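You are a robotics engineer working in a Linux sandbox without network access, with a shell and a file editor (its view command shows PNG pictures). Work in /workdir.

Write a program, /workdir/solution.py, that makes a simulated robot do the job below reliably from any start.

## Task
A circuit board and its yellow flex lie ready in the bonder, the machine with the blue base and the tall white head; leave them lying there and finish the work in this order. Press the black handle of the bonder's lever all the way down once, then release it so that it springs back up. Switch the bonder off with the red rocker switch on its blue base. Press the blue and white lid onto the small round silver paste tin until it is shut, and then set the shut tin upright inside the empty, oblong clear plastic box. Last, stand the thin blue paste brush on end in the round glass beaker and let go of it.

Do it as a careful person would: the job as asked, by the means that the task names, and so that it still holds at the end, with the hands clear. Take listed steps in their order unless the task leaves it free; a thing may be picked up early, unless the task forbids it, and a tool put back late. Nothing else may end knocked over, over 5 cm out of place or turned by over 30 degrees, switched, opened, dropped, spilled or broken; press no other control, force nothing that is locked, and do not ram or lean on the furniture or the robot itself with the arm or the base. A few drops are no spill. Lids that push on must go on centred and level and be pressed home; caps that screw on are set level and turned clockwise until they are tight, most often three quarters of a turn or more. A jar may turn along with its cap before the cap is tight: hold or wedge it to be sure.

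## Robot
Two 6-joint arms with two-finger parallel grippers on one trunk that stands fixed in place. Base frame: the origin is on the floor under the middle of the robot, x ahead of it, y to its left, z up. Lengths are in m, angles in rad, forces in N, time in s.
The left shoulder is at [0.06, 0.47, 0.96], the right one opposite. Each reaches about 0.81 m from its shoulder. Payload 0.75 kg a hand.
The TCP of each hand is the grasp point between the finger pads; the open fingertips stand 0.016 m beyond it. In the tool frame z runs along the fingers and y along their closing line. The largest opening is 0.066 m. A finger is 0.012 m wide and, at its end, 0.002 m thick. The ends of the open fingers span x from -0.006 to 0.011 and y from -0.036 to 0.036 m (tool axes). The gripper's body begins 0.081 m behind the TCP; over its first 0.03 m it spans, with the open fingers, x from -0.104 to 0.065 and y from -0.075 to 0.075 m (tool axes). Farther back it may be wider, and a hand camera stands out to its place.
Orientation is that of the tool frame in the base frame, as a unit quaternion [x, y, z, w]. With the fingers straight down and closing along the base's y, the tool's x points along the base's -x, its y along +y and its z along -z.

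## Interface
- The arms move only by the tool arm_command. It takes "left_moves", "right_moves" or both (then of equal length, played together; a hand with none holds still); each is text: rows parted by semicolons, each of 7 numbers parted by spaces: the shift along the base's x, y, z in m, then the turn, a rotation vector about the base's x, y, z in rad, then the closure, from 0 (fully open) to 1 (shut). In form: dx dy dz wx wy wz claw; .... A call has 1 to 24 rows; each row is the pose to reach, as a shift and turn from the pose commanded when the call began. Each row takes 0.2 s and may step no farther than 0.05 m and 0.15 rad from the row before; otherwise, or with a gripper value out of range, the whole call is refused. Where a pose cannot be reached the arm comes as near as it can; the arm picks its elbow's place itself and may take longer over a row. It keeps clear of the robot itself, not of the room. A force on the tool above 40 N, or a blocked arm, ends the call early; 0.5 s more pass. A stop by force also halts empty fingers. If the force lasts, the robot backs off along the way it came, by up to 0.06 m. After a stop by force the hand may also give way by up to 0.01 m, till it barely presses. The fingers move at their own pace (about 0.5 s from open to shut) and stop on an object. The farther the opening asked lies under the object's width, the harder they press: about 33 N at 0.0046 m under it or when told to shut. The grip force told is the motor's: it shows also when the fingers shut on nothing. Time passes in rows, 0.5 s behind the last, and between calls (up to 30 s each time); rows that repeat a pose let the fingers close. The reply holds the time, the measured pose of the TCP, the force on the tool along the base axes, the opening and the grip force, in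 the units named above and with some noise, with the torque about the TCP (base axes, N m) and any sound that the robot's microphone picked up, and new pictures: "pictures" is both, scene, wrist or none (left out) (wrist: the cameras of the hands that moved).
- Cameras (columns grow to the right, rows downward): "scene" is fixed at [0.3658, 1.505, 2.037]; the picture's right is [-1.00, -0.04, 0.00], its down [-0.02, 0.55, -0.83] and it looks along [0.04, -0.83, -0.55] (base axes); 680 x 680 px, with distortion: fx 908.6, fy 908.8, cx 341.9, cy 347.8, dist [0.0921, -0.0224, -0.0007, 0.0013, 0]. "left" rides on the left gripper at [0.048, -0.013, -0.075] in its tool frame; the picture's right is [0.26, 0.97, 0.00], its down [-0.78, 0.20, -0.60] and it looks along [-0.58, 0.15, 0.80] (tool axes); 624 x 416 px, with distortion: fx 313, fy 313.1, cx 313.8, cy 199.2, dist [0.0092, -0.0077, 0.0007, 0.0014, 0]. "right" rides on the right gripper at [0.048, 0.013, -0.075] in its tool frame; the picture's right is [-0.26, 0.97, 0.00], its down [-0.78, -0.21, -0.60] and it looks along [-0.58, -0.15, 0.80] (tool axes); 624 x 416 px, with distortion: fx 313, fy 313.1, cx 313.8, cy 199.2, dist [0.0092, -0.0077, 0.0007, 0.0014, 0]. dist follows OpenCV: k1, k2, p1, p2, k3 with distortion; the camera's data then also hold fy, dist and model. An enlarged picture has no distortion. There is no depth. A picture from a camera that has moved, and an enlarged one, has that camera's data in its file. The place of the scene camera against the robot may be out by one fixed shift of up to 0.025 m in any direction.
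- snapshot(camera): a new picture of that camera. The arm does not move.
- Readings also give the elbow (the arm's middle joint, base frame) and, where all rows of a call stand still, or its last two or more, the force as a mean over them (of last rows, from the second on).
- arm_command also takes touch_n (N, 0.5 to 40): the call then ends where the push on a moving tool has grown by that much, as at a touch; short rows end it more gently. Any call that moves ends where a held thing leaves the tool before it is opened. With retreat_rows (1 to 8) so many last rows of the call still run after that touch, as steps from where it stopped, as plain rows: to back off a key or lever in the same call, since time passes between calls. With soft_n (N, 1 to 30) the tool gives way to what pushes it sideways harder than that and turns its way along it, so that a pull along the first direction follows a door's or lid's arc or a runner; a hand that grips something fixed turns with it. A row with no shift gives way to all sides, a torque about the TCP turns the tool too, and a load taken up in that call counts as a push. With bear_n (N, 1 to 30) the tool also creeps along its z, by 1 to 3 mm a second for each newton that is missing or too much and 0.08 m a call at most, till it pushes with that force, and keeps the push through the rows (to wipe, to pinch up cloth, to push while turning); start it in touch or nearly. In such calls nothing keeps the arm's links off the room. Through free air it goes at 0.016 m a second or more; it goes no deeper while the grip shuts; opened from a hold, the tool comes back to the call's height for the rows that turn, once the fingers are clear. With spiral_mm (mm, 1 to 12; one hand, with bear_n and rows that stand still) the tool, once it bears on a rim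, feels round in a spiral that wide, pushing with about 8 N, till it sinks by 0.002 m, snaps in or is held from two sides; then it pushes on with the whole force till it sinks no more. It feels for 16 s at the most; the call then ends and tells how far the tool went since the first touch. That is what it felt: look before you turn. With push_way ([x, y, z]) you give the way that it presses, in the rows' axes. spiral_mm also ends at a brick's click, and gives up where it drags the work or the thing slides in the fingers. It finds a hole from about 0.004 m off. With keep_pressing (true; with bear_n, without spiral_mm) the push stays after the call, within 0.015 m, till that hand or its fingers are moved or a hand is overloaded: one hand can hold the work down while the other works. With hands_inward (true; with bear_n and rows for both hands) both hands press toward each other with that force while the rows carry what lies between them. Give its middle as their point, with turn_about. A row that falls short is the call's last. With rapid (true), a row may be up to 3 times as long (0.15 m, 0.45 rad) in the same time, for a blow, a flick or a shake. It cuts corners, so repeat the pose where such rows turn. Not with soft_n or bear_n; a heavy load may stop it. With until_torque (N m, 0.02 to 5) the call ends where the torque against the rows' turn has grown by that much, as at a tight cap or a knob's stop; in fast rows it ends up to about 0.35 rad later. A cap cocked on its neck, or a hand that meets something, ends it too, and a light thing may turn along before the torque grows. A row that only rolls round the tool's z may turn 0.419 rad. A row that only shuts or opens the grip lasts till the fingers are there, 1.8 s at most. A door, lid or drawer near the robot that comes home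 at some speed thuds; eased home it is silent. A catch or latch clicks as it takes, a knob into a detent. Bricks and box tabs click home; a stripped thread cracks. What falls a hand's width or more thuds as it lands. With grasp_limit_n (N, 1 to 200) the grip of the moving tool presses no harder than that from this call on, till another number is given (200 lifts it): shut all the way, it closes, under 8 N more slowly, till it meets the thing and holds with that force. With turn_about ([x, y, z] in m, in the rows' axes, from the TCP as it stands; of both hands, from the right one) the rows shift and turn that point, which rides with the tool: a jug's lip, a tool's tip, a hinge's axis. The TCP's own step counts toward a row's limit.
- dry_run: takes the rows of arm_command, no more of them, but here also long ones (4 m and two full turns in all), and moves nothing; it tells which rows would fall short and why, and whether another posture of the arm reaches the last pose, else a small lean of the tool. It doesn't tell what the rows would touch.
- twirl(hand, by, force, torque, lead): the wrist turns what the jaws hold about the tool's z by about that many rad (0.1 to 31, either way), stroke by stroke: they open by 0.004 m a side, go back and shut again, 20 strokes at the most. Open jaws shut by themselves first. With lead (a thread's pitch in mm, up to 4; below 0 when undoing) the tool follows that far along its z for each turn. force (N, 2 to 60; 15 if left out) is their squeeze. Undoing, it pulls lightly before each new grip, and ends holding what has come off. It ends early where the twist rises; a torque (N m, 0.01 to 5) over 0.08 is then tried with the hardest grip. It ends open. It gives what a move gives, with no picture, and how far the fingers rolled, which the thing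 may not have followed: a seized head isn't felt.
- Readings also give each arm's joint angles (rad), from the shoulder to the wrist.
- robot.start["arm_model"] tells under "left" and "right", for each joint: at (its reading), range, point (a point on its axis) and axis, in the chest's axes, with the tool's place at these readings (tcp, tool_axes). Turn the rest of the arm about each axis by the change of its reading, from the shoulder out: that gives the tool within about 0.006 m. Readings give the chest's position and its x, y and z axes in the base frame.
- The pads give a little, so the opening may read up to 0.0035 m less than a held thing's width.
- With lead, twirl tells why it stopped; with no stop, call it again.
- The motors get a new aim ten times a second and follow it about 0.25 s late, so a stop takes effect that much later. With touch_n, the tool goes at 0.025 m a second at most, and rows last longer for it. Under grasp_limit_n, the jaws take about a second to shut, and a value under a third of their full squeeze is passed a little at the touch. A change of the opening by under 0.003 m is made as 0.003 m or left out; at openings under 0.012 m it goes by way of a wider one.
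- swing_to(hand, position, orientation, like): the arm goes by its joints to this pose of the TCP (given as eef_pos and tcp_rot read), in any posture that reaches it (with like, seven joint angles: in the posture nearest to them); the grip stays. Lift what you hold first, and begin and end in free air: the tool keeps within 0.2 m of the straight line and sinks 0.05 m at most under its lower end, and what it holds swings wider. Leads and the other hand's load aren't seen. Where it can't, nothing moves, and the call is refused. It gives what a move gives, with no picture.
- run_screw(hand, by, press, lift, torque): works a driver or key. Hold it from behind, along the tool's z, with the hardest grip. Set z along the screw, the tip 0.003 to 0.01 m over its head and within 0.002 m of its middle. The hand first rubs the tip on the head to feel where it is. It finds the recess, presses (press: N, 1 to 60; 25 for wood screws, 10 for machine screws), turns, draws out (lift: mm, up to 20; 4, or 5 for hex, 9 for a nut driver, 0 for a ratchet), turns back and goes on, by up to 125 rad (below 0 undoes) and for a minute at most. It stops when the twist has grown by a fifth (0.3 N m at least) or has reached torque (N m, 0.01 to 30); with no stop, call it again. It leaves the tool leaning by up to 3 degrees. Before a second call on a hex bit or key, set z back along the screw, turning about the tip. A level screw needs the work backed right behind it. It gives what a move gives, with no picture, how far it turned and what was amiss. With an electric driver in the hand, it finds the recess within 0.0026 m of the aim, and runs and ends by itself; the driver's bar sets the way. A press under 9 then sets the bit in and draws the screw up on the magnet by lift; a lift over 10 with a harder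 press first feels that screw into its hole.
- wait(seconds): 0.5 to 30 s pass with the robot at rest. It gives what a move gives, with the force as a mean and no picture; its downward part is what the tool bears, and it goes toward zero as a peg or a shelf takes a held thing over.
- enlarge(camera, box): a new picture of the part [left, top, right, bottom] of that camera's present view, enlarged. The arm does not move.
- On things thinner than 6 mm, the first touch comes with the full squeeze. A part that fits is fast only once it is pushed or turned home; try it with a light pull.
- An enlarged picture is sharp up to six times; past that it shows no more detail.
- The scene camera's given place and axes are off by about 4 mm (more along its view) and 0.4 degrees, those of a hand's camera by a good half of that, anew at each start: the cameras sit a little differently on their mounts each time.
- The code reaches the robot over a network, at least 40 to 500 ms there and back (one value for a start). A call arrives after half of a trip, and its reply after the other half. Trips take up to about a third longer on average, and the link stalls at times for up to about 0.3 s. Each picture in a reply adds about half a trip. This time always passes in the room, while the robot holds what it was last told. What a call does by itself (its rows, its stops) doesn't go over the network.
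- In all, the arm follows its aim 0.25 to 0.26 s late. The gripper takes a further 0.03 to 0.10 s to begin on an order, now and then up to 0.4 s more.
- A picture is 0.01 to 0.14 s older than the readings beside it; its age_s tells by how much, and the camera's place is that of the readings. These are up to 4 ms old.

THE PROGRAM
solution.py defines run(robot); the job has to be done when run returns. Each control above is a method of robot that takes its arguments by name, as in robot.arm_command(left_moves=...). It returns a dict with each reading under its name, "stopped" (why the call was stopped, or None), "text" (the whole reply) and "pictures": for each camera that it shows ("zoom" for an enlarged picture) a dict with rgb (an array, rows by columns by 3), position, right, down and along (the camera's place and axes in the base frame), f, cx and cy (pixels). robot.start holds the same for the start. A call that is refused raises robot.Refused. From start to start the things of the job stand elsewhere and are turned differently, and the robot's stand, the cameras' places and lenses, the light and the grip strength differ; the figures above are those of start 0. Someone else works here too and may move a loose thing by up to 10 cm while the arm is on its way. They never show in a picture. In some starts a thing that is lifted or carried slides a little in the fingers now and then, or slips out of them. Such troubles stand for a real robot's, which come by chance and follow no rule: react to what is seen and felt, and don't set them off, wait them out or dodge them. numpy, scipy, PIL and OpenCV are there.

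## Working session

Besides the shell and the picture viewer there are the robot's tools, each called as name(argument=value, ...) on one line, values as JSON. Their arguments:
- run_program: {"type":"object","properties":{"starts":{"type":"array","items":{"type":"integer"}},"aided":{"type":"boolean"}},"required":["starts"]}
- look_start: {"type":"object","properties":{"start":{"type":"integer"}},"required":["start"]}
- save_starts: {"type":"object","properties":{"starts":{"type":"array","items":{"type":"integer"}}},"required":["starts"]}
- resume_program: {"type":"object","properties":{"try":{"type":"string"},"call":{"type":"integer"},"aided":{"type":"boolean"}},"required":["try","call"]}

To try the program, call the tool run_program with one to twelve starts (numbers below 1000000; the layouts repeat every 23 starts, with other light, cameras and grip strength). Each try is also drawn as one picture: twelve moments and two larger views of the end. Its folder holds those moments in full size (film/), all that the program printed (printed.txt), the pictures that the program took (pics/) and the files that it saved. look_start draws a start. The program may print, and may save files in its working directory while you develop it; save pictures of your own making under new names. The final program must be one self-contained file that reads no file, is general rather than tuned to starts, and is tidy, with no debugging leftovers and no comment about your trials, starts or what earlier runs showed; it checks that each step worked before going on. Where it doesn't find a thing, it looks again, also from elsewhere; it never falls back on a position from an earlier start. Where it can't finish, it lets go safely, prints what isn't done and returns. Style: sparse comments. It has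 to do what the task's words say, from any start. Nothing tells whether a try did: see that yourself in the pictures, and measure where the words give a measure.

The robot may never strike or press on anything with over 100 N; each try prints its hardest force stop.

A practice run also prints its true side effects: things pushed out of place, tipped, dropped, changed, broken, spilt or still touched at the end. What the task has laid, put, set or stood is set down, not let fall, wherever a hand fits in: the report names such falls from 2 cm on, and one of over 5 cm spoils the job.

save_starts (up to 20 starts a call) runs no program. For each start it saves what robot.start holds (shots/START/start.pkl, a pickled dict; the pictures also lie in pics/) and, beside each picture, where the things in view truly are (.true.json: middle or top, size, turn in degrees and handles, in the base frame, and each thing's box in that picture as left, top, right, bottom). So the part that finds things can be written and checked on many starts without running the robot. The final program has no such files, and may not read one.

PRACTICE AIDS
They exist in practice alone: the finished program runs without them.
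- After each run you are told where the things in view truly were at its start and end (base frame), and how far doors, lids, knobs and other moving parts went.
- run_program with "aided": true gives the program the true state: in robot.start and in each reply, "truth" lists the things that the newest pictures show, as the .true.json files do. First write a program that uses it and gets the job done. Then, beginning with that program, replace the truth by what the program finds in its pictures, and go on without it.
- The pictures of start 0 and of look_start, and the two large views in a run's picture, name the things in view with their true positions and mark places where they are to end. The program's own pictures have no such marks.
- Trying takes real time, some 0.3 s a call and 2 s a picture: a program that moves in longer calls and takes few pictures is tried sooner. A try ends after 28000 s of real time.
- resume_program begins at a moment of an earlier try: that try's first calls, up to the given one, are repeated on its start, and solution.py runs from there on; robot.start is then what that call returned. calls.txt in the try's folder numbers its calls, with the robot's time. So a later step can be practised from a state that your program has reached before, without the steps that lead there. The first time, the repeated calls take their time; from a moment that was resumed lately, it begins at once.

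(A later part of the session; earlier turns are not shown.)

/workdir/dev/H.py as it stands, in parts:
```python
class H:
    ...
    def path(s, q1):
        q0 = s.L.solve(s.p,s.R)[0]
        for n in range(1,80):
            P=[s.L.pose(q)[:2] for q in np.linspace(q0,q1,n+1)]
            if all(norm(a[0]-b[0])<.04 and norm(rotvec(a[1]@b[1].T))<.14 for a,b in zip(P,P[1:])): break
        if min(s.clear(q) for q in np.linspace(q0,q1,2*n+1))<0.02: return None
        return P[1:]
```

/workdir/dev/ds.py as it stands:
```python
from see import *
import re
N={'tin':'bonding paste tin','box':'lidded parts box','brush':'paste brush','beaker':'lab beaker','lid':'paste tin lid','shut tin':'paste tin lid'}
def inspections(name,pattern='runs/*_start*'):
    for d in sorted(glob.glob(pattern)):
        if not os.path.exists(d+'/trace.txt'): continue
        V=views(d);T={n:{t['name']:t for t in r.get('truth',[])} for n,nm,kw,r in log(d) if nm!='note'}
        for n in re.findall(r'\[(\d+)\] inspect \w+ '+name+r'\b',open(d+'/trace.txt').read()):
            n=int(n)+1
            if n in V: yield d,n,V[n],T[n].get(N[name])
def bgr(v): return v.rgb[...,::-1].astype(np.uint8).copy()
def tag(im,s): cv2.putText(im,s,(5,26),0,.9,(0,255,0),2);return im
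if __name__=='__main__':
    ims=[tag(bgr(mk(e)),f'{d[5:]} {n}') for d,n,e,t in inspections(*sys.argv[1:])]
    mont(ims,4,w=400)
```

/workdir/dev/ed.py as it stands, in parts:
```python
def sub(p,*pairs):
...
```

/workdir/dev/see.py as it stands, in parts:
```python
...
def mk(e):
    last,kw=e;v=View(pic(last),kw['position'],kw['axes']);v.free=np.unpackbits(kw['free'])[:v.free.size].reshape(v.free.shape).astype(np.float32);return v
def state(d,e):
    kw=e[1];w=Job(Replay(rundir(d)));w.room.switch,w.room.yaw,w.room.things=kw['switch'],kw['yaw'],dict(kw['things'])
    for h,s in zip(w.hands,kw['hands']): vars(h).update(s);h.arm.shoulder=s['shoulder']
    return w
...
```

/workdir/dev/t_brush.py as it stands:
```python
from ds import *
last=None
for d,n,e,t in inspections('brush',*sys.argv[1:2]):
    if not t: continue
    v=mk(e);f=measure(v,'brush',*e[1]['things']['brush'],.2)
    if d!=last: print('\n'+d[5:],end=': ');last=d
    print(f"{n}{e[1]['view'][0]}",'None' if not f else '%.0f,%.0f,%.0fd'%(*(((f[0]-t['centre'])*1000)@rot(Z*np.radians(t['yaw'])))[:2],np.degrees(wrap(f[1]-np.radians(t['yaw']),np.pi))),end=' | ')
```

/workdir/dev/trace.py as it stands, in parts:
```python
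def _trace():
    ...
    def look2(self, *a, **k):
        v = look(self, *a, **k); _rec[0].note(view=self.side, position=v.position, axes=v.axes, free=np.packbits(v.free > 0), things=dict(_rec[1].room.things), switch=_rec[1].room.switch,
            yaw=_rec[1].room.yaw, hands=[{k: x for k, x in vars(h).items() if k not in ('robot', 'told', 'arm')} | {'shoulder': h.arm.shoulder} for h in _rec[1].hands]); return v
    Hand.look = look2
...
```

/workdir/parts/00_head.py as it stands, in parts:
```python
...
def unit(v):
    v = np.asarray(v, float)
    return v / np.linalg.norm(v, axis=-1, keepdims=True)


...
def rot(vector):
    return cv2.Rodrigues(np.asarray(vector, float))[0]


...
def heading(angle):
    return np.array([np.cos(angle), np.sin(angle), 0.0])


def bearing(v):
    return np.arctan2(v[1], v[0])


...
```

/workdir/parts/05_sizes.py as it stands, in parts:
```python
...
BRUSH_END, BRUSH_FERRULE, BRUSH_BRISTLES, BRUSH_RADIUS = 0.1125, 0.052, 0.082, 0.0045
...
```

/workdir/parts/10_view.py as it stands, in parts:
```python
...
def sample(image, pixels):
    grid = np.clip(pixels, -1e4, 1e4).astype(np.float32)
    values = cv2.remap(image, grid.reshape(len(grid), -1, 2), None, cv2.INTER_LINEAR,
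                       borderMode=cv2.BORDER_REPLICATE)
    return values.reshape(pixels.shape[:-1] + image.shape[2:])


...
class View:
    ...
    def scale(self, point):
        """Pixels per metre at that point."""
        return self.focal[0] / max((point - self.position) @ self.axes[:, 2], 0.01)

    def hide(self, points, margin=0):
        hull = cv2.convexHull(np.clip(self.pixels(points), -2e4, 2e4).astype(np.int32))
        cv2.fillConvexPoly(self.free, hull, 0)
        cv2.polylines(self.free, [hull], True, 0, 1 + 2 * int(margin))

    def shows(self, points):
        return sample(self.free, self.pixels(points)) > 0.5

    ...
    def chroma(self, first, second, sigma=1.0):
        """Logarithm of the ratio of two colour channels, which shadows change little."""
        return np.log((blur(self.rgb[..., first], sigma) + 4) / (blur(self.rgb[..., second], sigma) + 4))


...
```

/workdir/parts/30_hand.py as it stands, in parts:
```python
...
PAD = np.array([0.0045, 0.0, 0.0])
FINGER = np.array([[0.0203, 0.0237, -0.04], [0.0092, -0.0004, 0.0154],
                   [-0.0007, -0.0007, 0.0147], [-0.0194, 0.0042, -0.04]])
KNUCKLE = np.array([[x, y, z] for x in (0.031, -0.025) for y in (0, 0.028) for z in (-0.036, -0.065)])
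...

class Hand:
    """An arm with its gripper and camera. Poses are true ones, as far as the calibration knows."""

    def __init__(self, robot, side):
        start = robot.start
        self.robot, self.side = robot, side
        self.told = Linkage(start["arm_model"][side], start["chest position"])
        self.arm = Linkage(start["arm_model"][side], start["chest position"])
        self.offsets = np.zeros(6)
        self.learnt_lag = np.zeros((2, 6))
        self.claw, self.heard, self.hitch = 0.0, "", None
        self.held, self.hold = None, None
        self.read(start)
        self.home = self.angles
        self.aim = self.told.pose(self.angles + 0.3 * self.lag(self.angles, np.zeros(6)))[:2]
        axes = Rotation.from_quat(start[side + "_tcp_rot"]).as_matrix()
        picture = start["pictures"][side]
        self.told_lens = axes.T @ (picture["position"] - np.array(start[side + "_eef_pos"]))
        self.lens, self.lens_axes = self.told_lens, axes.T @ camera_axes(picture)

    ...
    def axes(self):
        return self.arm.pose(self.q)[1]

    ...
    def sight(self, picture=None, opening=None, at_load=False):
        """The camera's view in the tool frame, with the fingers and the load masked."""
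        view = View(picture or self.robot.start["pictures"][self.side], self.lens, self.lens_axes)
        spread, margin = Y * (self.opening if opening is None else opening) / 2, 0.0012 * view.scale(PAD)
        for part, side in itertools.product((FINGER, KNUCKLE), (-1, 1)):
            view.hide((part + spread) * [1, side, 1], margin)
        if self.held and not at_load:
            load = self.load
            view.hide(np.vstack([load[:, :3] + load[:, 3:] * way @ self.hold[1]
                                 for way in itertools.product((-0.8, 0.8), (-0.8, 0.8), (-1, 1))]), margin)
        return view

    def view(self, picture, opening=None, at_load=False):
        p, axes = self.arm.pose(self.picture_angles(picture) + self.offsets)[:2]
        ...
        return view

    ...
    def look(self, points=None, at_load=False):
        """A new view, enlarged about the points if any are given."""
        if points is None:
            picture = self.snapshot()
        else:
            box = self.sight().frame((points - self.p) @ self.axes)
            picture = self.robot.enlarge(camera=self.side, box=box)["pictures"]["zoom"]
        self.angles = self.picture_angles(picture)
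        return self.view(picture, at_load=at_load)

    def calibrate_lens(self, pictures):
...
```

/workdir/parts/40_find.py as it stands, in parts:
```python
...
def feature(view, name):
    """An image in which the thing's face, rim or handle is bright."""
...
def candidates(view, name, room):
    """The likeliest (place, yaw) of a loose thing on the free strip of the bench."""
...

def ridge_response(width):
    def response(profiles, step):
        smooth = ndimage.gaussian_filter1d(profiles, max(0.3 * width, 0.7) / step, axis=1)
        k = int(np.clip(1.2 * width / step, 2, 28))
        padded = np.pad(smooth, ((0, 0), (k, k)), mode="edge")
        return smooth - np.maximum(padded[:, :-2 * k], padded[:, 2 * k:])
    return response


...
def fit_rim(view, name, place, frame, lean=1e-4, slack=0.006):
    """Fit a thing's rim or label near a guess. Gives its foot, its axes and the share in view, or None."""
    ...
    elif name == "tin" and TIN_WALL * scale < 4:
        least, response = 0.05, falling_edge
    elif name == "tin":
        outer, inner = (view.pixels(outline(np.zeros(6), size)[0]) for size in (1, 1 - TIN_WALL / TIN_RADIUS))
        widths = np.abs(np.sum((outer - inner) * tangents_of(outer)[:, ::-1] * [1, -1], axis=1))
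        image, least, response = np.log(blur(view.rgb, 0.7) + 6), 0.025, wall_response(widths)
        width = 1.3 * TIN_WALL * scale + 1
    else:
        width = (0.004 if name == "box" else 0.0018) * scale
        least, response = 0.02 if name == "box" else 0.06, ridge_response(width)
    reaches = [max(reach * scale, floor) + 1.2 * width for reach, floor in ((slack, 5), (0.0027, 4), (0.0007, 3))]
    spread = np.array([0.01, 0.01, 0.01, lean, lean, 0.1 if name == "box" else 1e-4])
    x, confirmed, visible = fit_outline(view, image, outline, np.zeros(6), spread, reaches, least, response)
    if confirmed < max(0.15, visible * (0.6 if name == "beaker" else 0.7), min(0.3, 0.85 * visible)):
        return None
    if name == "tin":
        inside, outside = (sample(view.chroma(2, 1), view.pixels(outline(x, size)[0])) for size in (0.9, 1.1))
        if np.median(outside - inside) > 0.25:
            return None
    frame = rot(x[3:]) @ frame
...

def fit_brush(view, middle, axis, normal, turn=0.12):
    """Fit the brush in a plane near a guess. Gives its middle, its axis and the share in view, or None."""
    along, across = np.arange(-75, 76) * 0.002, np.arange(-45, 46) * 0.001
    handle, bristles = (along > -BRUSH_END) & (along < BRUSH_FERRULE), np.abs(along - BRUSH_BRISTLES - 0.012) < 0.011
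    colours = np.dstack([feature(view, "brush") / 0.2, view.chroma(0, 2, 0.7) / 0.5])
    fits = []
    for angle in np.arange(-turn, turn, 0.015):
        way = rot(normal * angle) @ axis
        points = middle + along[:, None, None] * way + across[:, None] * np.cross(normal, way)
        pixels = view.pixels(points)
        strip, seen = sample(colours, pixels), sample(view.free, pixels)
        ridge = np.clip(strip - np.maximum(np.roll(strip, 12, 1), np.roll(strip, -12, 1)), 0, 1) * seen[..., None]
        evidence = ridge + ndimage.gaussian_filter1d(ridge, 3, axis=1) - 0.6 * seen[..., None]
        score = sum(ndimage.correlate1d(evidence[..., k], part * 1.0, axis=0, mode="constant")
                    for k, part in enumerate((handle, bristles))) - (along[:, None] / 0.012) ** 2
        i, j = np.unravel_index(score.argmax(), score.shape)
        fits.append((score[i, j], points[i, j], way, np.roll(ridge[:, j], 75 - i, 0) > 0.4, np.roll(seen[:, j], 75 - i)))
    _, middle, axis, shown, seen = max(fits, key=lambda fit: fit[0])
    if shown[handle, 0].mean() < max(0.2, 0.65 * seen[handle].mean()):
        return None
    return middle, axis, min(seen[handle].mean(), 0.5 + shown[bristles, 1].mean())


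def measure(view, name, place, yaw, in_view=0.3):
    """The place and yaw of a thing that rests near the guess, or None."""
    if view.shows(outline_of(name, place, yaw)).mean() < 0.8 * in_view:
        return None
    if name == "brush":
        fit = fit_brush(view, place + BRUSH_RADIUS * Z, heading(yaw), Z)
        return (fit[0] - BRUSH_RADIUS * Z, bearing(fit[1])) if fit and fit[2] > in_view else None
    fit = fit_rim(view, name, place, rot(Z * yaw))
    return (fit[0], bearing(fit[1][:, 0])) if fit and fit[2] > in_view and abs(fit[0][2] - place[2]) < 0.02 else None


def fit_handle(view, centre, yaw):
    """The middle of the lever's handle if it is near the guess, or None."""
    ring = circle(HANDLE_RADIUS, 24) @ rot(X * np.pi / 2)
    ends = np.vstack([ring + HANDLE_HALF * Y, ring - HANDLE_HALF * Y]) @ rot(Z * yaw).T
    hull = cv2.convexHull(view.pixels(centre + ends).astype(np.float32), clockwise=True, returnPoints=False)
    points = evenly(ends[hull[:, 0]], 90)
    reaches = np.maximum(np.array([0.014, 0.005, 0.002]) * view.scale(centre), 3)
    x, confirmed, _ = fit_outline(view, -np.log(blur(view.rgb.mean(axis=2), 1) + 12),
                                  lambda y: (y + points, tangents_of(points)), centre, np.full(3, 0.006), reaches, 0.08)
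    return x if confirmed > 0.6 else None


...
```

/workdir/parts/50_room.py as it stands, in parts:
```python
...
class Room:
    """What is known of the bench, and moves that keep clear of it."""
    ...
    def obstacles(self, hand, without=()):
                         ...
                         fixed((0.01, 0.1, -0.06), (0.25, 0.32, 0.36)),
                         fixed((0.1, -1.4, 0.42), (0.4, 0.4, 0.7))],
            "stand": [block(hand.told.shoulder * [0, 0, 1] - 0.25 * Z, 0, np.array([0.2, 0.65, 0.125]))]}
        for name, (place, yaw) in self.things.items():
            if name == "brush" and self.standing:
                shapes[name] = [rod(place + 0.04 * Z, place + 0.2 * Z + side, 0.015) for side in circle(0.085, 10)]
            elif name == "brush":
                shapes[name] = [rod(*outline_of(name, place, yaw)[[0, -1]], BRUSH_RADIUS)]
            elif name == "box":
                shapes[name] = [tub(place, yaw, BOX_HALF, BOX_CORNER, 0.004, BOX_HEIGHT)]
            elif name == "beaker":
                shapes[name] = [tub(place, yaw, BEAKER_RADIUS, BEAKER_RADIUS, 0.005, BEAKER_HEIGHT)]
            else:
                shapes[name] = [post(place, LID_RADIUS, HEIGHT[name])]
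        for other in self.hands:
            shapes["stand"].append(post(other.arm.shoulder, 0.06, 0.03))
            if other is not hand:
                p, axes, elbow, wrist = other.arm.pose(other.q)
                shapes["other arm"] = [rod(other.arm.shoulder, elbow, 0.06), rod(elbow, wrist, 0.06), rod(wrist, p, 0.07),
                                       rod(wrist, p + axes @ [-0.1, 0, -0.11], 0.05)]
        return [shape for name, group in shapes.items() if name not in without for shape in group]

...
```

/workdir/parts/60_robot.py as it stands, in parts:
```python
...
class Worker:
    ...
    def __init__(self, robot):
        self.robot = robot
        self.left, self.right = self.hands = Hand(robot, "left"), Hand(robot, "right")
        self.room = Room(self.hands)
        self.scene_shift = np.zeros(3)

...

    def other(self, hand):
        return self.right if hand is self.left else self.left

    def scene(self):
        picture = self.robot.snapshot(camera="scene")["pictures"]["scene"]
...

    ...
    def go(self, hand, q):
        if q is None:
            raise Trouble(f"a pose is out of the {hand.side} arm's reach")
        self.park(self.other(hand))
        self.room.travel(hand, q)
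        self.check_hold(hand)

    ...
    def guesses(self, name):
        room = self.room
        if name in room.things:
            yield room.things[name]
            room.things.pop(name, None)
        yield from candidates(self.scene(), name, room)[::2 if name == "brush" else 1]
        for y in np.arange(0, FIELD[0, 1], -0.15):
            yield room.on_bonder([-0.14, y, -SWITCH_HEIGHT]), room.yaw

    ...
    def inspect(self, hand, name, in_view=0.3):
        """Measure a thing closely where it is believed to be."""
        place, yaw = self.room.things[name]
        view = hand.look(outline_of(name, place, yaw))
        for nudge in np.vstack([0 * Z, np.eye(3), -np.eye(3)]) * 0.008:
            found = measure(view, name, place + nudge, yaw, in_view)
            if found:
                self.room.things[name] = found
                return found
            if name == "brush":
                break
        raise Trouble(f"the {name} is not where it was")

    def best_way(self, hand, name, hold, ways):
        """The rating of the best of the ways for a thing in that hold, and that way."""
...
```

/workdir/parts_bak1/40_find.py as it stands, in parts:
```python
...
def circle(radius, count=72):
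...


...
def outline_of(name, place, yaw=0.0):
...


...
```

```bash
cd /workdir && cat > /tmp/e8.py <<'E'
import sys; sys.path.insert(0,'dev')
from ed import sub
sub('40_find.py',
('''        if name == "brush":
            found += [(place + heading(way) * (BRUSH_END - BRUSH_FERRULE) / 2, way) for way in (yaw, yaw - np.pi)]
        else:
            found.append((place, yaw))
''','''        found.append((place + (name == "brush") * heading(yaw) * (BRUSH_END - BRUSH_FERRULE) / 2, yaw))
'''),
(('def fit_brush','def fit_handle'),
'''def fit_brush(view, middle, axis, normal, turn=0.12):
    """Fit the brush in a plane near a guess. Gives its middle, its axis, the share in view and a score, or None."""
    along, across = np.arange(-75, 76) * 0.002, np.arange(-45, 46) * 0.001
    handle, ferrule, bristles = parts = [(along > low) & (along < high) for low, high in itertools.pairwise(
        (-BRUSH_END, BRUSH_FERRULE, BRUSH_BRISTLES, BRUSH_END - 0.007))]
    colours = np.dstack([feature(view, "brush") / 0.2, view.chroma(0, 1, 0.7) / 0.2, view.chroma(0, 2, 0.7) / 0.5])
    fits = []
    for angle in np.arange(-turn, turn, 0.015):
        way = rot(normal * angle) @ axis
        points = middle + along[:, None, None] * way + across[:, None] * np.cross(normal, way)
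        pixels = view.pixels(points)
        strip, seen = sample(colours, pixels), sample(view.free, pixels)
        ridge = np.clip(strip - np.maximum(np.roll(strip, 12, 1), np.roll(strip, -12, 1)), 0, 1) * seen[..., None]
        evidence = ridge + ndimage.gaussian_filter1d(ridge, 3, axis=1) - 0.6 * seen[..., None]
        score = sum(ndimage.correlate1d(evidence[..., k], part * 1.0, axis=0, mode="constant")
                    for k, part in enumerate(parts)) - (along[:, None] / 0.012) ** 2
        i, j = np.unravel_index(score.argmax(), score.shape)
        fits.append((score[i, j], points[i, j], way, np.roll(ridge[:, j], 75 - i, 0) > 0.4, np.roll(seen[:, j], 75 - i)))
    score, middle, axis, shown, seen = max(fits, key=lambda fit: fit[0])
    if shown[handle, 0].mean() < max(0.2, 0.65 * seen[handle].mean()):
        return None
    return middle, axis, min(seen[handle].mean(), 0.5 + shown[bristles, 2].mean()), score


def measure(view, name, place, yaw, in_view=0.3):
    """The place and yaw of a thing that rests near the guess, or None."""
    if view.shows(outline_of(name, place, yaw)).mean() < 0.8 * in_view:
        return None
    if name == "brush":
        middle, axis = place + BRUSH_RADIUS * Z, heading(yaw)
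        fit = fit_brush(view, middle, axis, Z)
        other = fit and fit_brush(view, middle - (BRUSH_END - BRUSH_FERRULE) * axis, -axis, Z)
        fit = other if other and other[2] > 0.7 and other[3] > fit[3] + 3 else fit
        return (fit[0] - BRUSH_RADIUS * Z, bearing(fit[1])) if fit and fit[2] > in_view else None
    fit = fit_rim(view, name, place, rot(Z * yaw))
    return (fit[0], bearing(fit[1][:, 0])) if fit and fit[2] > in_view and abs(fit[0][2] - place[2]) < 0.02 else None


'''),
('''    handle, ferrule, bristles = parts''','''    handle, _, bristles = parts'''),
('''def ridge_response(width):''','''def ridge_response(width, trough=0.0):
    """A bright line of that width; a dark one counts with the weight trough."""'''),
('''        return smooth - np.maximum(padded[:, :-2 * k], padded[:, 2 * k:])
''','''        rises = smooth - np.array([padded[:, :-2 * k], padded[:, 2 * k:]])
        return np.maximum(rises.min(axis=0), -trough * rises.max(axis=0))
'''),
('''    else:
        width = (0.004 if name == "box" else 0.0018) * scale
        least, response = 0.02 if name == "box" else 0.06, ridge_response(width)
''','''    elif name == "box":
        width = 0.004 * scale
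        least, response = 0.02, ridge_response(width)
    else:
        width = 0.0018 * scale
        least, response = 0.06, ridge_response(width, 0.6 * (width > 3))
'''))
sub('60_robot.py',('''candidates(self.scene(), name, room)[::2 if name == "brush" else 1]''','''candidates(self.scene(), name, room)'''),
('''        self.room = Room(self.hands)
''','''        self.left.other, self.right.other = self.right, self.left
        self.room = Room(self.hands)
'''),
('''    def other(self, hand):
        return self.right if hand is self.left else self.left

''',''),('self.other(hand)','hand.other'))
sub('70_job.py',('self.other(hand)','hand.other'))
sub('30_hand.py',('''        self.held, self.hold = None, None
''','''        self.held, self.hold, self.other = None, None, None
'''),
('''        return self.view(picture, at_load=at_load)
''','''        view = self.view(picture, at_load=at_load)
        for part in finger_parts(self.other.opening):
            corners = self.other.p + part @ self.other.axes.T
            if ((corners - view.position) @ view.axes[:, 2]).min() > 0.1:
                view.hide(corners, 0.005 * view.scale(corners[0]))
        return view
'''),
('''        spread, margin = Y * (self.opening if opening is None else opening) / 2, 0.0012 * view.scale(PAD)
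        for part, side in itertools.product((FINGER, KNUCKLE), (-1, 1)):
            view.hide((part + spread) * [1, side, 1], margin)
''','''        margin = 0.0012 * view.scale(PAD)
        for part in finger_parts(self.opening if opening is None else opening):
            view.hide(part, margin)
'''),
('''class Hand:
''','''def finger_parts(opening):
    return [(part + Y * opening / 2) * [1, side, 1] for part in (FINGER, KNUCKLE) for side in (-1, 1)]


class Hand:
'''))
sub('/workdir/dev/trace.py',("('robot', 'told', 'arm')","('robot', 'told', 'arm', 'other')"))
E
python3 /tmp/e8.py; python3 -V; python3 dev/t_brush.py 'runs/011_start[17]*' | sed 's/ | /|/g'; cat > dev/t_beaker.py <<'E'
from ds import *
import see
fo=see.fit_outline;last=[0]
def spy(*a,**k):
    r=fo(*a,**k);last[0]=r[1]/max(r[2],1e-3);return r
see.fit_outline=spy
for d,n,e,t in inspections('beaker',*sys.argv[1:2]):
    if not t: continue
    v=mk(e);w=state(d,e);h=[h for h in w.hands if h.side==e[1]['view']][0]
    for part in finger_parts(h.other.opening):
        c=h.other.p+part@h.other.axes.T
        if ((c-v.position)@v.axes[:,2]).min()>.1: v.hide(c,.005*v.scale(c[0]))
    p,y=e[1]['things']['beaker'];out=[]
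    for nudge in np.vstack([0*Z,np.eye(3),-np.eye(3)])*.008:
        f=see.measure(v,'beaker',p+nudge,y);out.append(('%.2f'%last[0])[1:]+(str(((f[0]-np.r_[t['centre'][:2],.85])*1000).round().astype(int).tolist()).replace(' ','') if f and not any('[' in o for o in out) else '+' if f else ''))
    bad=[]
    for s in circle(.025,8):
        last[0]=0;see.measure(v,'beaker',p+s,y,.5);bad.append(last[0])
    print(d[5:],n,'%.1f'%unit(v.position-p)[2],*out,'false %.2f'%max(bad))
E
echo; python3 dev/t_beaker.py 'runs/01[12]*'
```

```text
Python 3.13.15

011_start10: 72l -4,-9,-1d|165l -4,-7,-1d|168l -2,-7,-1d|174r -0,4,-0d|175r 2,4,-0d|177r -0,4,-0d|183r 2,2,-1d|220r -0,4,-1d|223r -2,4,-1d|226r -2,4,-1d|230r -3,4,-1d|231r -3,4,-1d|233r -3,4,-1d|237r -1,4,0d|274r -62,5,-2d|277r -58,5,-2d|282r None|295r 13,1,1d|298r 13,2,1d|301r 13,2,1d|306r -3,4,1d|307r -1,3,1d|309r -1,4,1d|319r 1,3,1d|
011_start7: 235l 1,-2,-0d|239l 1,-2,-0d|241l 1,-2,-0d|245l 1,-0,-0d|256l 0,4,-0d|262r 2,1,-0d|263r 2,-0,-0d|265r 2,-0,-0d|270r 0,-0,-0d|304r 5,1,-0d|307r 11,1,-0d|310r 11,1,-0d|314r 3,-0,-0d|315r 3,-0,-0d|319r 1,-0,-0d|323r -1,-3,4d|334r 4,2,-0d|337r 8,2,-1d|340r 6,3,-1d|344r 4,-0,1d|353r 5,1,-0d|356r 11,1,-0d|359r 5,3,-0d|363r 3,-0,-0d|372r 5,1,-0d|375r 11,1,-0d|378r 9,1,-0d|382r 3,-0,-0d|
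011_start0 307 0.8 .82[0,0,2] .85+ .83+ .85+ .79+ .85+ .85+ false 0.38
011_start0 348 0.9 .89[0,-1,0] .89+ .89+ .89+ .89+ .89+ .89+ false 0.22
011_start0 390 0.8 .83[1,0,1] .83+ .83+ .83+ .83+ .83+ .83+ false 0.30
011_start0 432 0.9 .89[0,0,0] .89+ .89+ .89+ .89+ .89+ .89+ false 0.19
011_start10 214 0.8 .76[-3,-4,7] .69+ .76+ .78+ .78+ .68+ .72+ false 0.43
011_start10 268 0.9 .79[-1,-3,7] .85+ .79+ .81+ .89+ .81+ .79+ false 0.78
011_start10 285 0.9 .89[-3,-3,1] .89+ .89+ .89+ .89+ .89+ .89+ false 0.20
011_start10 345 1.0 .82[-2,1,-2] .82+ .83+ .79+ .83+ .83+ .83+ false 0.26
011_start7 298 0.9 .88[-3,-4,1] .86+ .88+ .86+ .88+ .89+ .88+ false 0.26
011_start7 328 0.8 .89[-3,-5,1] .89+ .88+ .88+ .88+ .88+ .88+ false 0.44
011_start7 347 0.8 .88[-3,-4,1] .88+ .88+ .88+ .89+ .88+ .88+ false 0.56
011_start7 366 0.8 .89[-3,-4,1] .88+ .86+ .88+ .88+ .90+ .88+ false 0.50
012_start17 194 0.6 .42 .62[4,2,-3] .74+ .18 .22 .15 .76+ false 0.71
012_start17 198 0.6 .76[5,2,-3] .78+ .76+ .76+ .76+ .78+ .76+ false 0.29
012_start3 176 0.7 .51 .21 .58 .08 .60 .11 .58 false 0.58
012_start3 181 0.7 .41 .29 .62[-17,11,3] .00 .62+ .18 .62+ false 0.65
012_start5 186 0.6 .67[-4,2,-1] .22 .65+ .17 .65+ .64+ .65+ false 0.65
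012_start5 190 0.6 .81[-6,5,1] .82+ .81+ .81+ .81+ .82+ .80+ false 0.23
```

```bash
cd /workdir && ls && wc -l parts/* && cat parts/00_head.py parts/05_sizes.py parts/10_view.py parts/20_kin.py
```

```text
dev
parts
parts_bak1
parts_bak2
pics
runs
shots
solution.py
start0
view
   53 parts/00_head.py
   49 parts/05_sizes.py
  114 parts/10_view.py
   97 parts/20_kin.py
  285 parts/30_hand.py
  256 parts/40_find.py
  187 parts/50_room.py
  321 parts/60_robot.py
  314 parts/70_job.py
 1676 total
"""Work the bonder, shut and box the paste tin, and stand the brush in the beaker."""
import collections
import functools
import itertools

import cv2
import numpy as np
from scipy import ndimage
from scipy.optimize import least_squares
from scipy.spatial.transform import Rotation

X, Y, Z = np.eye(3)
FINGERS_DOWN = np.diag([-1.0, 1.0, -1.0])


def unit(v):
    v = np.asarray(v, float)
    return v / np.linalg.norm(v, axis=-1, keepdims=True)


def norm(v):
    return np.linalg.norm(v, axis=-1)


def rot(vector):
    return cv2.Rodrigues(np.asarray(vector, float))[0]


def rotvec(matrix):
    return Rotation.from_matrix(matrix).as_rotvec()


def heading(angle):
    return np.array([np.cos(angle), np.sin(angle), 0.0])


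def bearing(v):
    return np.arctan2(v[1], v[0])


def wrap(angle, period=2 * np.pi):
    return (angle + period / 2) % period - period / 2


def attitude(yaw, lean, roll=0.0):
    """Tool axes with the fingers leaning from straight down toward the heading yaw."""
    return rot(Z * yaw) @ rot(-Y * lean) @ FINGERS_DOWN @ rot(Z * roll)


def turn_onto(a, b):
    """The least turn that takes the direction a onto b."""
    axis = np.cross(a, b)
    return rot(axis * np.arctan2(norm(axis), a @ b) / max(norm(axis), 1e-12))


# ---------------------------------------------------------------- sizes of the things

LID_RADIUS, LID_HEIGHT, LABEL_RADIUS = 0.028, 0.009, 0.02305
TIN_RADIUS, TIN_WALL, TIN_HEIGHT, SHUT_HEIGHT = 0.0249, 0.0013, 0.016, 0.0185
BOX_HALF, BOX_CORNER, BOX_HEIGHT, BOX_FLOOR = np.array([0.077, 0.0413]), 0.022, 0.06, 0.004
BEAKER_RADIUS, BEAKER_HEIGHT, BEAKER_FLOOR = 0.0343, 0.094, 0.006
BRUSH_END, BRUSH_FERRULE, BRUSH_BRISTLES, BRUSH_RADIUS = 0.1125, 0.052, 0.082, 0.0045

# The bonder's parts, from its switch: x toward its back, y to the left, z up.
SWITCH_HEIGHT, BASE_FRONT = 0.055, -0.03
HANDLE, HANDLE_RADIUS, HANDLE_HALF = np.array([-0.045, -0.288, 0.339]), 0.012, 0.0425
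PIVOT, LEVER_TRAVEL = np.array([0.105, -0.258, 0.234]), np.radians(62)


def circle(radius, count=72):
    angles = (np.arange(count) + 0.01) * 2 * np.pi / count
    return radius * np.c_[np.cos(angles), np.sin(angles), np.zeros(count)]


def evenly(ring, count):
    ring = np.vstack([ring, ring[:1]])
    run = np.r_[0, np.cumsum(norm(np.diff(ring, axis=0)))]
    return np.array([np.interp(np.arange(count) * run[-1] / count, run, column) for column in ring.T]).T


def tangents_of(ring):
    return unit(np.roll(ring, -1, axis=0) - np.roll(ring, 1, axis=0))


# Each loose thing's outline, about its foot. The brush's x runs toward the bristles.
HEIGHT = {"lid": LID_HEIGHT, "tin": TIN_HEIGHT, "shut tin": SHUT_HEIGHT,
          "box": BOX_HEIGHT, "beaker": BEAKER_HEIGHT, "brush": BRUSH_RADIUS}
OUTLINE = {"lid": circle(LABEL_RADIUS), "tin": circle(TIN_RADIUS), "shut tin": circle(LABEL_RADIUS),
           "box": evenly(circle(BOX_CORNER) + np.sign(circle(1)) * np.r_[BOX_HALF - BOX_CORNER, 0], 96),
           "beaker": circle(BEAKER_RADIUS), "brush": np.outer(np.linspace(-BRUSH_END, BRUSH_END, 45), X)}
LABELLED = ("lid", "shut tin")


def outline_of(name, place, yaw=0.0):
    return place + HEIGHT[name] * Z + OUTLINE[name] @ rot(Z * yaw).T


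def body_of(name):
    """Balls (x, y, z, radius) that cover a thing that can be carried."""
    radius = BRUSH_RADIUS if name == "brush" else HEIGHT[name] / 2
    centres = (OUTLINE[name][::2] if name == "brush" else circle(LID_RADIUS - radius, 16)) + radius * Z
    return np.c_[centres, np.full(len(centres), radius)]


# ---------------------------------------------------------------- pictures

def blur(image, sigma):
    return cv2.GaussianBlur(np.asarray(image, np.float32), (0, 0), sigma)


def sample(image, pixels):
    grid = np.clip(pixels, -1e4, 1e4).astype(np.float32)
    values = cv2.remap(image, grid.reshape(len(grid), -1, 2), None, cv2.INTER_LINEAR,
                       borderMode=cv2.BORDER_REPLICATE)
    return values.reshape(pixels.shape[:-1] + image.shape[2:])


def camera_axes(picture):
    u, _, vt = np.linalg.svd(np.array([picture[k] for k in ("right", "down", "along")], float).T)
    return u @ vt


class View:
    """A picture with the place of its camera and a mask of what the robot itself hides."""

    def __init__(self, picture, position, axes):
        self.rgb = np.asarray(picture["rgb"], np.float32)
        self.position, self.axes = np.array(position, float), axes
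        self.size = np.array(self.rgb.shape[1::-1])
        self.focal = np.array([picture["f"], picture.get("fy", picture["f"])], float)
        self.middle = np.array([picture["cx"], picture["cy"]], float)
        self.dist = np.array(picture.get("dist", np.zeros(5)), float)
        self.free = np.zeros(self.rgb.shape[:2], np.float32)
        self.free[2:-2, 2:-2] = 1

    def distortion(self, n):
        k1, k2, p1, p2, k3 = self.dist
        x, y = n[..., 0], n[..., 1]
        r2 = np.minimum(x * x + y * y, 3)
        return n * (r2 * (k1 + r2 * (k2 + r2 * k3)))[..., None] + np.stack(
            [2 * p1 * x * y + p2 * (r2 + 2 * x * x), 2 * p2 * x * y + p1 * (r2 + 2 * y * y)], axis=-1)

    def pixels(self, points):
        v = (points - self.position) @ self.axes
        n = v[..., :2] / np.maximum(v[..., 2:], 0.004)
        return (n + self.distortion(n) if self.dist.any() else n) * self.focal + self.middle

    def rays(self, pixels):
        n = seen = (pixels - self.middle) / self.focal
        for _ in range(4):
            n = seen - self.distortion(n)
        return unit(n @ self.axes[:, :2].T + self.axes[:, 2])

    def on_plane(self, pixels, point, normal=Z):
        rays = self.rays(pixels)
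        return self.position + rays * ((point - self.position) @ normal / (rays @ normal))[..., None]

    def scale(self, point):
        """Pixels per metre at that point."""
        return self.focal[0] / max((point - self.position) @ self.axes[:, 2], 0.01)

    def hide(self, points, margin=0):
        hull = cv2.convexHull(np.clip(self.pixels(points), -2e4, 2e4).astype(np.int32))
        cv2.fillConvexPoly(self.free, hull, 0)
        cv2.polylines(self.free, [hull], True, 0, 1 + 2 * int(margin))

    def shows(self, points):
        return sample(self.free, self.pixels(points)) > 0.5

    def frame(self, points):
        """A box of the picture's shape that holds the points with some room to spare."""
        pixels = np.clip(self.pixels(points), 0, self.size)
        size = self.size * np.clip(((np.ptp(pixels, axis=0) * 1.15 + 24) / self.size).max(), 1 / 6, 1)
        corner = np.clip((pixels.min(axis=0) + pixels.max(axis=0) - size) / 2, 0, self.size - size)
        return [int(value) for value in np.r_[corner, corner + size]]

    def chroma(self, first, second, sigma=1.0):
        """Logarithm of the ratio of two colour channels, which shadows change little."""
        return np.log((blur(self.rgb[..., first], sigma) + 4) / (blur(self.rgb[..., second], sigma) + 4))


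def falling_edge(profiles, step):
    width = max(1.0 / step, 1.0)
    return -ndimage.gaussian_filter1d(profiles, width, order=1, axis=1) * width * 2.5


def fit_outline(view, image, outline, guess, spread, reaches, least, response=falling_edge):
    """Fit outline(x) -> (points, tangents), bright on its left, to the image.

    Gives x, the share of the outline that was confirmed and the share that is in view.
    """
    x, confirmed, visible = np.array(guess, float), 0.0, 0.0
    for reach in reaches:
        points, tangents = outline(x)
        pixels = view.pixels(points)
        normals = unit(view.pixels(points + 1e-4 * tangents) - pixels + 1e-12)[:, ::-1] * [-1, 1]
        steps = np.linspace(-reach, reach, 61)
        grid = pixels[:, None] + steps[:, None] * normals[:, None]
        strength = response(sample(image, grid), reach / 30) * (sample(view.free, grid) > 0.5)
        visible = view.shows(points).mean()
        used = (strength.max(axis=1) > least) & view.shows(points)
        if used.sum() < 8:
            return x, 0.0, visible
        edges = (pixels + steps[strength.argmax(axis=1), None] * normals)[used]
        slack = max(reach / 8, 0.5)

        def misses(y):
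            return np.sum((view.pixels(outline(y)[0][used]) - edges) * normals[used], axis=1) / slack

        def residuals(y):
            m = misses(y)
            return np.r_[np.sign(m) * np.sqrt(np.log1p(m * m)), (y - guess) / spread]

        x = least_squares(residuals, x, x_scale=spread, max_nfev=15, xtol=1e-5, ftol=1e-4).x
        confirmed = np.sum(np.abs(misses(x)) < 2.5) / len(points)
    return x, confirmed, visible


# ---------------------------------------------------------------- arm geometry

UPPER_ARM, FOREARM, HAND_LENGTH, ELBOW_OFFSET, FINGERTIP = 0.3059, 0.3, 0.1997, 0.196, 0.016


@functools.cache
def hand_balls(opening, camera_y):
    """Balls (x, y, z, radius) in the tool frame that cover the hand; the fingertips come last."""
    balls = [(0.054, camera_y * 1.1, -0.083, 0.015), (0, 0, -0.125, 0.036), (0, 0, -0.16, 0.036)]
    balls += [(x, y, z, 0.022) for x, z in ((-0.05, -0.12), (-0.075, -0.12), (-0.1, -0.112))
              for y in (-0.014, 0.014)]
    balls += [(x, y, -0.088, 0.017) for x in (-0.02, 0.0, 0.02) for y in (-0.025, 0, 0.025)]
    for side in (-1, 1):
        balls += [(x, side * y, -0.088, 0.015) for x in (-0.012, 0.012) for y in (0.045, 0.064)]
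        for z, spread, radius in ((-0.008, 0.008, 0.006), (-0.022, 0.01, 0.009),
                                  (-0.038, 0.012, 0.013), (-0.058, 0.012, 0.02)):
            balls += [(0.003 + x, side * (opening / 2 + radius), z, radius) for x in (-spread, spread)]
    return np.array(balls + [(0.0045, side * (opening / 2 + 0.002), 0.009, 0.006) for side in (-1, 1)])


class Linkage:
    """Kinematics of one arm: base yaw, shoulder, elbow, forearm roll, wrist pitch, wrist roll."""

    def __init__(self, model, chest):
        self.shoulder = np.array(chest) + model["point"][1]
        self.low, self.high = np.delete(np.array(model["range"]), 2, axis=0).T
        mirror = np.sign(model["axis"][0][2])
        self.signs = np.array([mirror, 1, 1, mirror, 1, mirror])

    def solve(self, p, axes, near=None):
        """Joint angles for a tool pose, or None where it is out of reach."""
        wrist = p - HAND_LENGTH * axes[:, 2]
        d = wrist - self.shoulder
        span = norm(d)
        if not 0.12 < span < UPPER_ARM + FOREARM - 0.003:
            return None
        yaw = bearing(d)
        upper = np.arccos(d[2] / span) - np.arccos(
            (UPPER_ARM ** 2 + span ** 2 - FOREARM ** 2) / (2 * UPPER_ARM * span))
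        bend = np.arccos((span ** 2 - UPPER_ARM ** 2 - FOREARM ** 2) / (2 * UPPER_ARM * FOREARM))
        m = (rot(Z * yaw) @ rot(Y * (upper + bend))).T @ axes
        q = np.array([yaw, upper - ELBOW_OFFSET, bend + ELBOW_OFFSET, np.arctan2(m[1, 2], m[0, 2]),
                      np.arccos(np.clip(m[2, 2], -1, 1)), np.arctan2(m[2, 1], -m[2, 0])])
        if near is not None:
            flipped = q * [1, 1, 1, 1, -1, 1] + [0, 0, 0, np.pi, 0, np.pi]
            q = near + min(wrap(q - near), wrap(flipped - near), key=norm)
        if np.any(q < self.low + 0.03) or np.any(q > self.high - 0.03):
            return None
        return q

    def pose(self, q):
        """Tool position and axes, elbow and wrist at the joint angles q."""
        upper = q[1] + ELBOW_OFFSET
        elbow = self.shoulder + UPPER_ARM * (np.sin(upper) * heading(q[0]) + np.cos(upper) * Z)
        forearm = rot(Z * q[0]) @ rot(Y * (q[1] + q[2]))
        wrist = elbow + FOREARM * forearm[:, 2]
        axes = forearm @ rot(Z * q[3]) @ rot(Y * q[4]) @ rot(Z * q[5])
        return wrist + HAND_LENGTH * axes[:, 2], axes, elbow, wrist

    def jacobian(self, q, point=(0, 0, 0)):
        """Shift of a point of the tool for a turn of each joint."""
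        places = [p + axes @ point for p, axes, _, _ in map(self.pose, [q, *(q + 1e-5 * np.eye(6))])]
        return (np.array(places[1:]) - places[0]).T / 1e-5


def block(centre, yaw, half):
    axes = rot(Z * yaw)

    def distance(points):
        d = np.abs((points - centre) @ axes) - half
        return norm(np.maximum(d, 0)) + np.minimum(d.max(axis=1), 0)
    return distance


def rod(a, b, radius):
    def distance(points):
        t = np.clip((points - a) @ (b - a) / ((b - a) @ (b - a)), 0, 1)
        return norm(points - a - t[:, None] * (b - a)) - radius
    return distance


def post(foot, radius, height):
    return tub(foot, 0.0, np.zeros(2), 0.0, radius, height)


def tub(foot, yaw, half, corner, wall, height):
    """Upright walls that stand on a rectangle with round corners."""
    axes = rot(Z * yaw)

    def distance(points):
        flat = np.abs((points - foot) @ axes)[:, :2] - half + corner
        outside = norm(np.maximum(flat, 0)) + np.minimum(flat.max(axis=1), 0) - corner
        d = np.c_[np.abs(outside) - wall, points[:, 2] - foot[2] - height]
        return norm(np.maximum(d, 0)) + np.minimum(d.max(axis=1), 0)
    return distance
```

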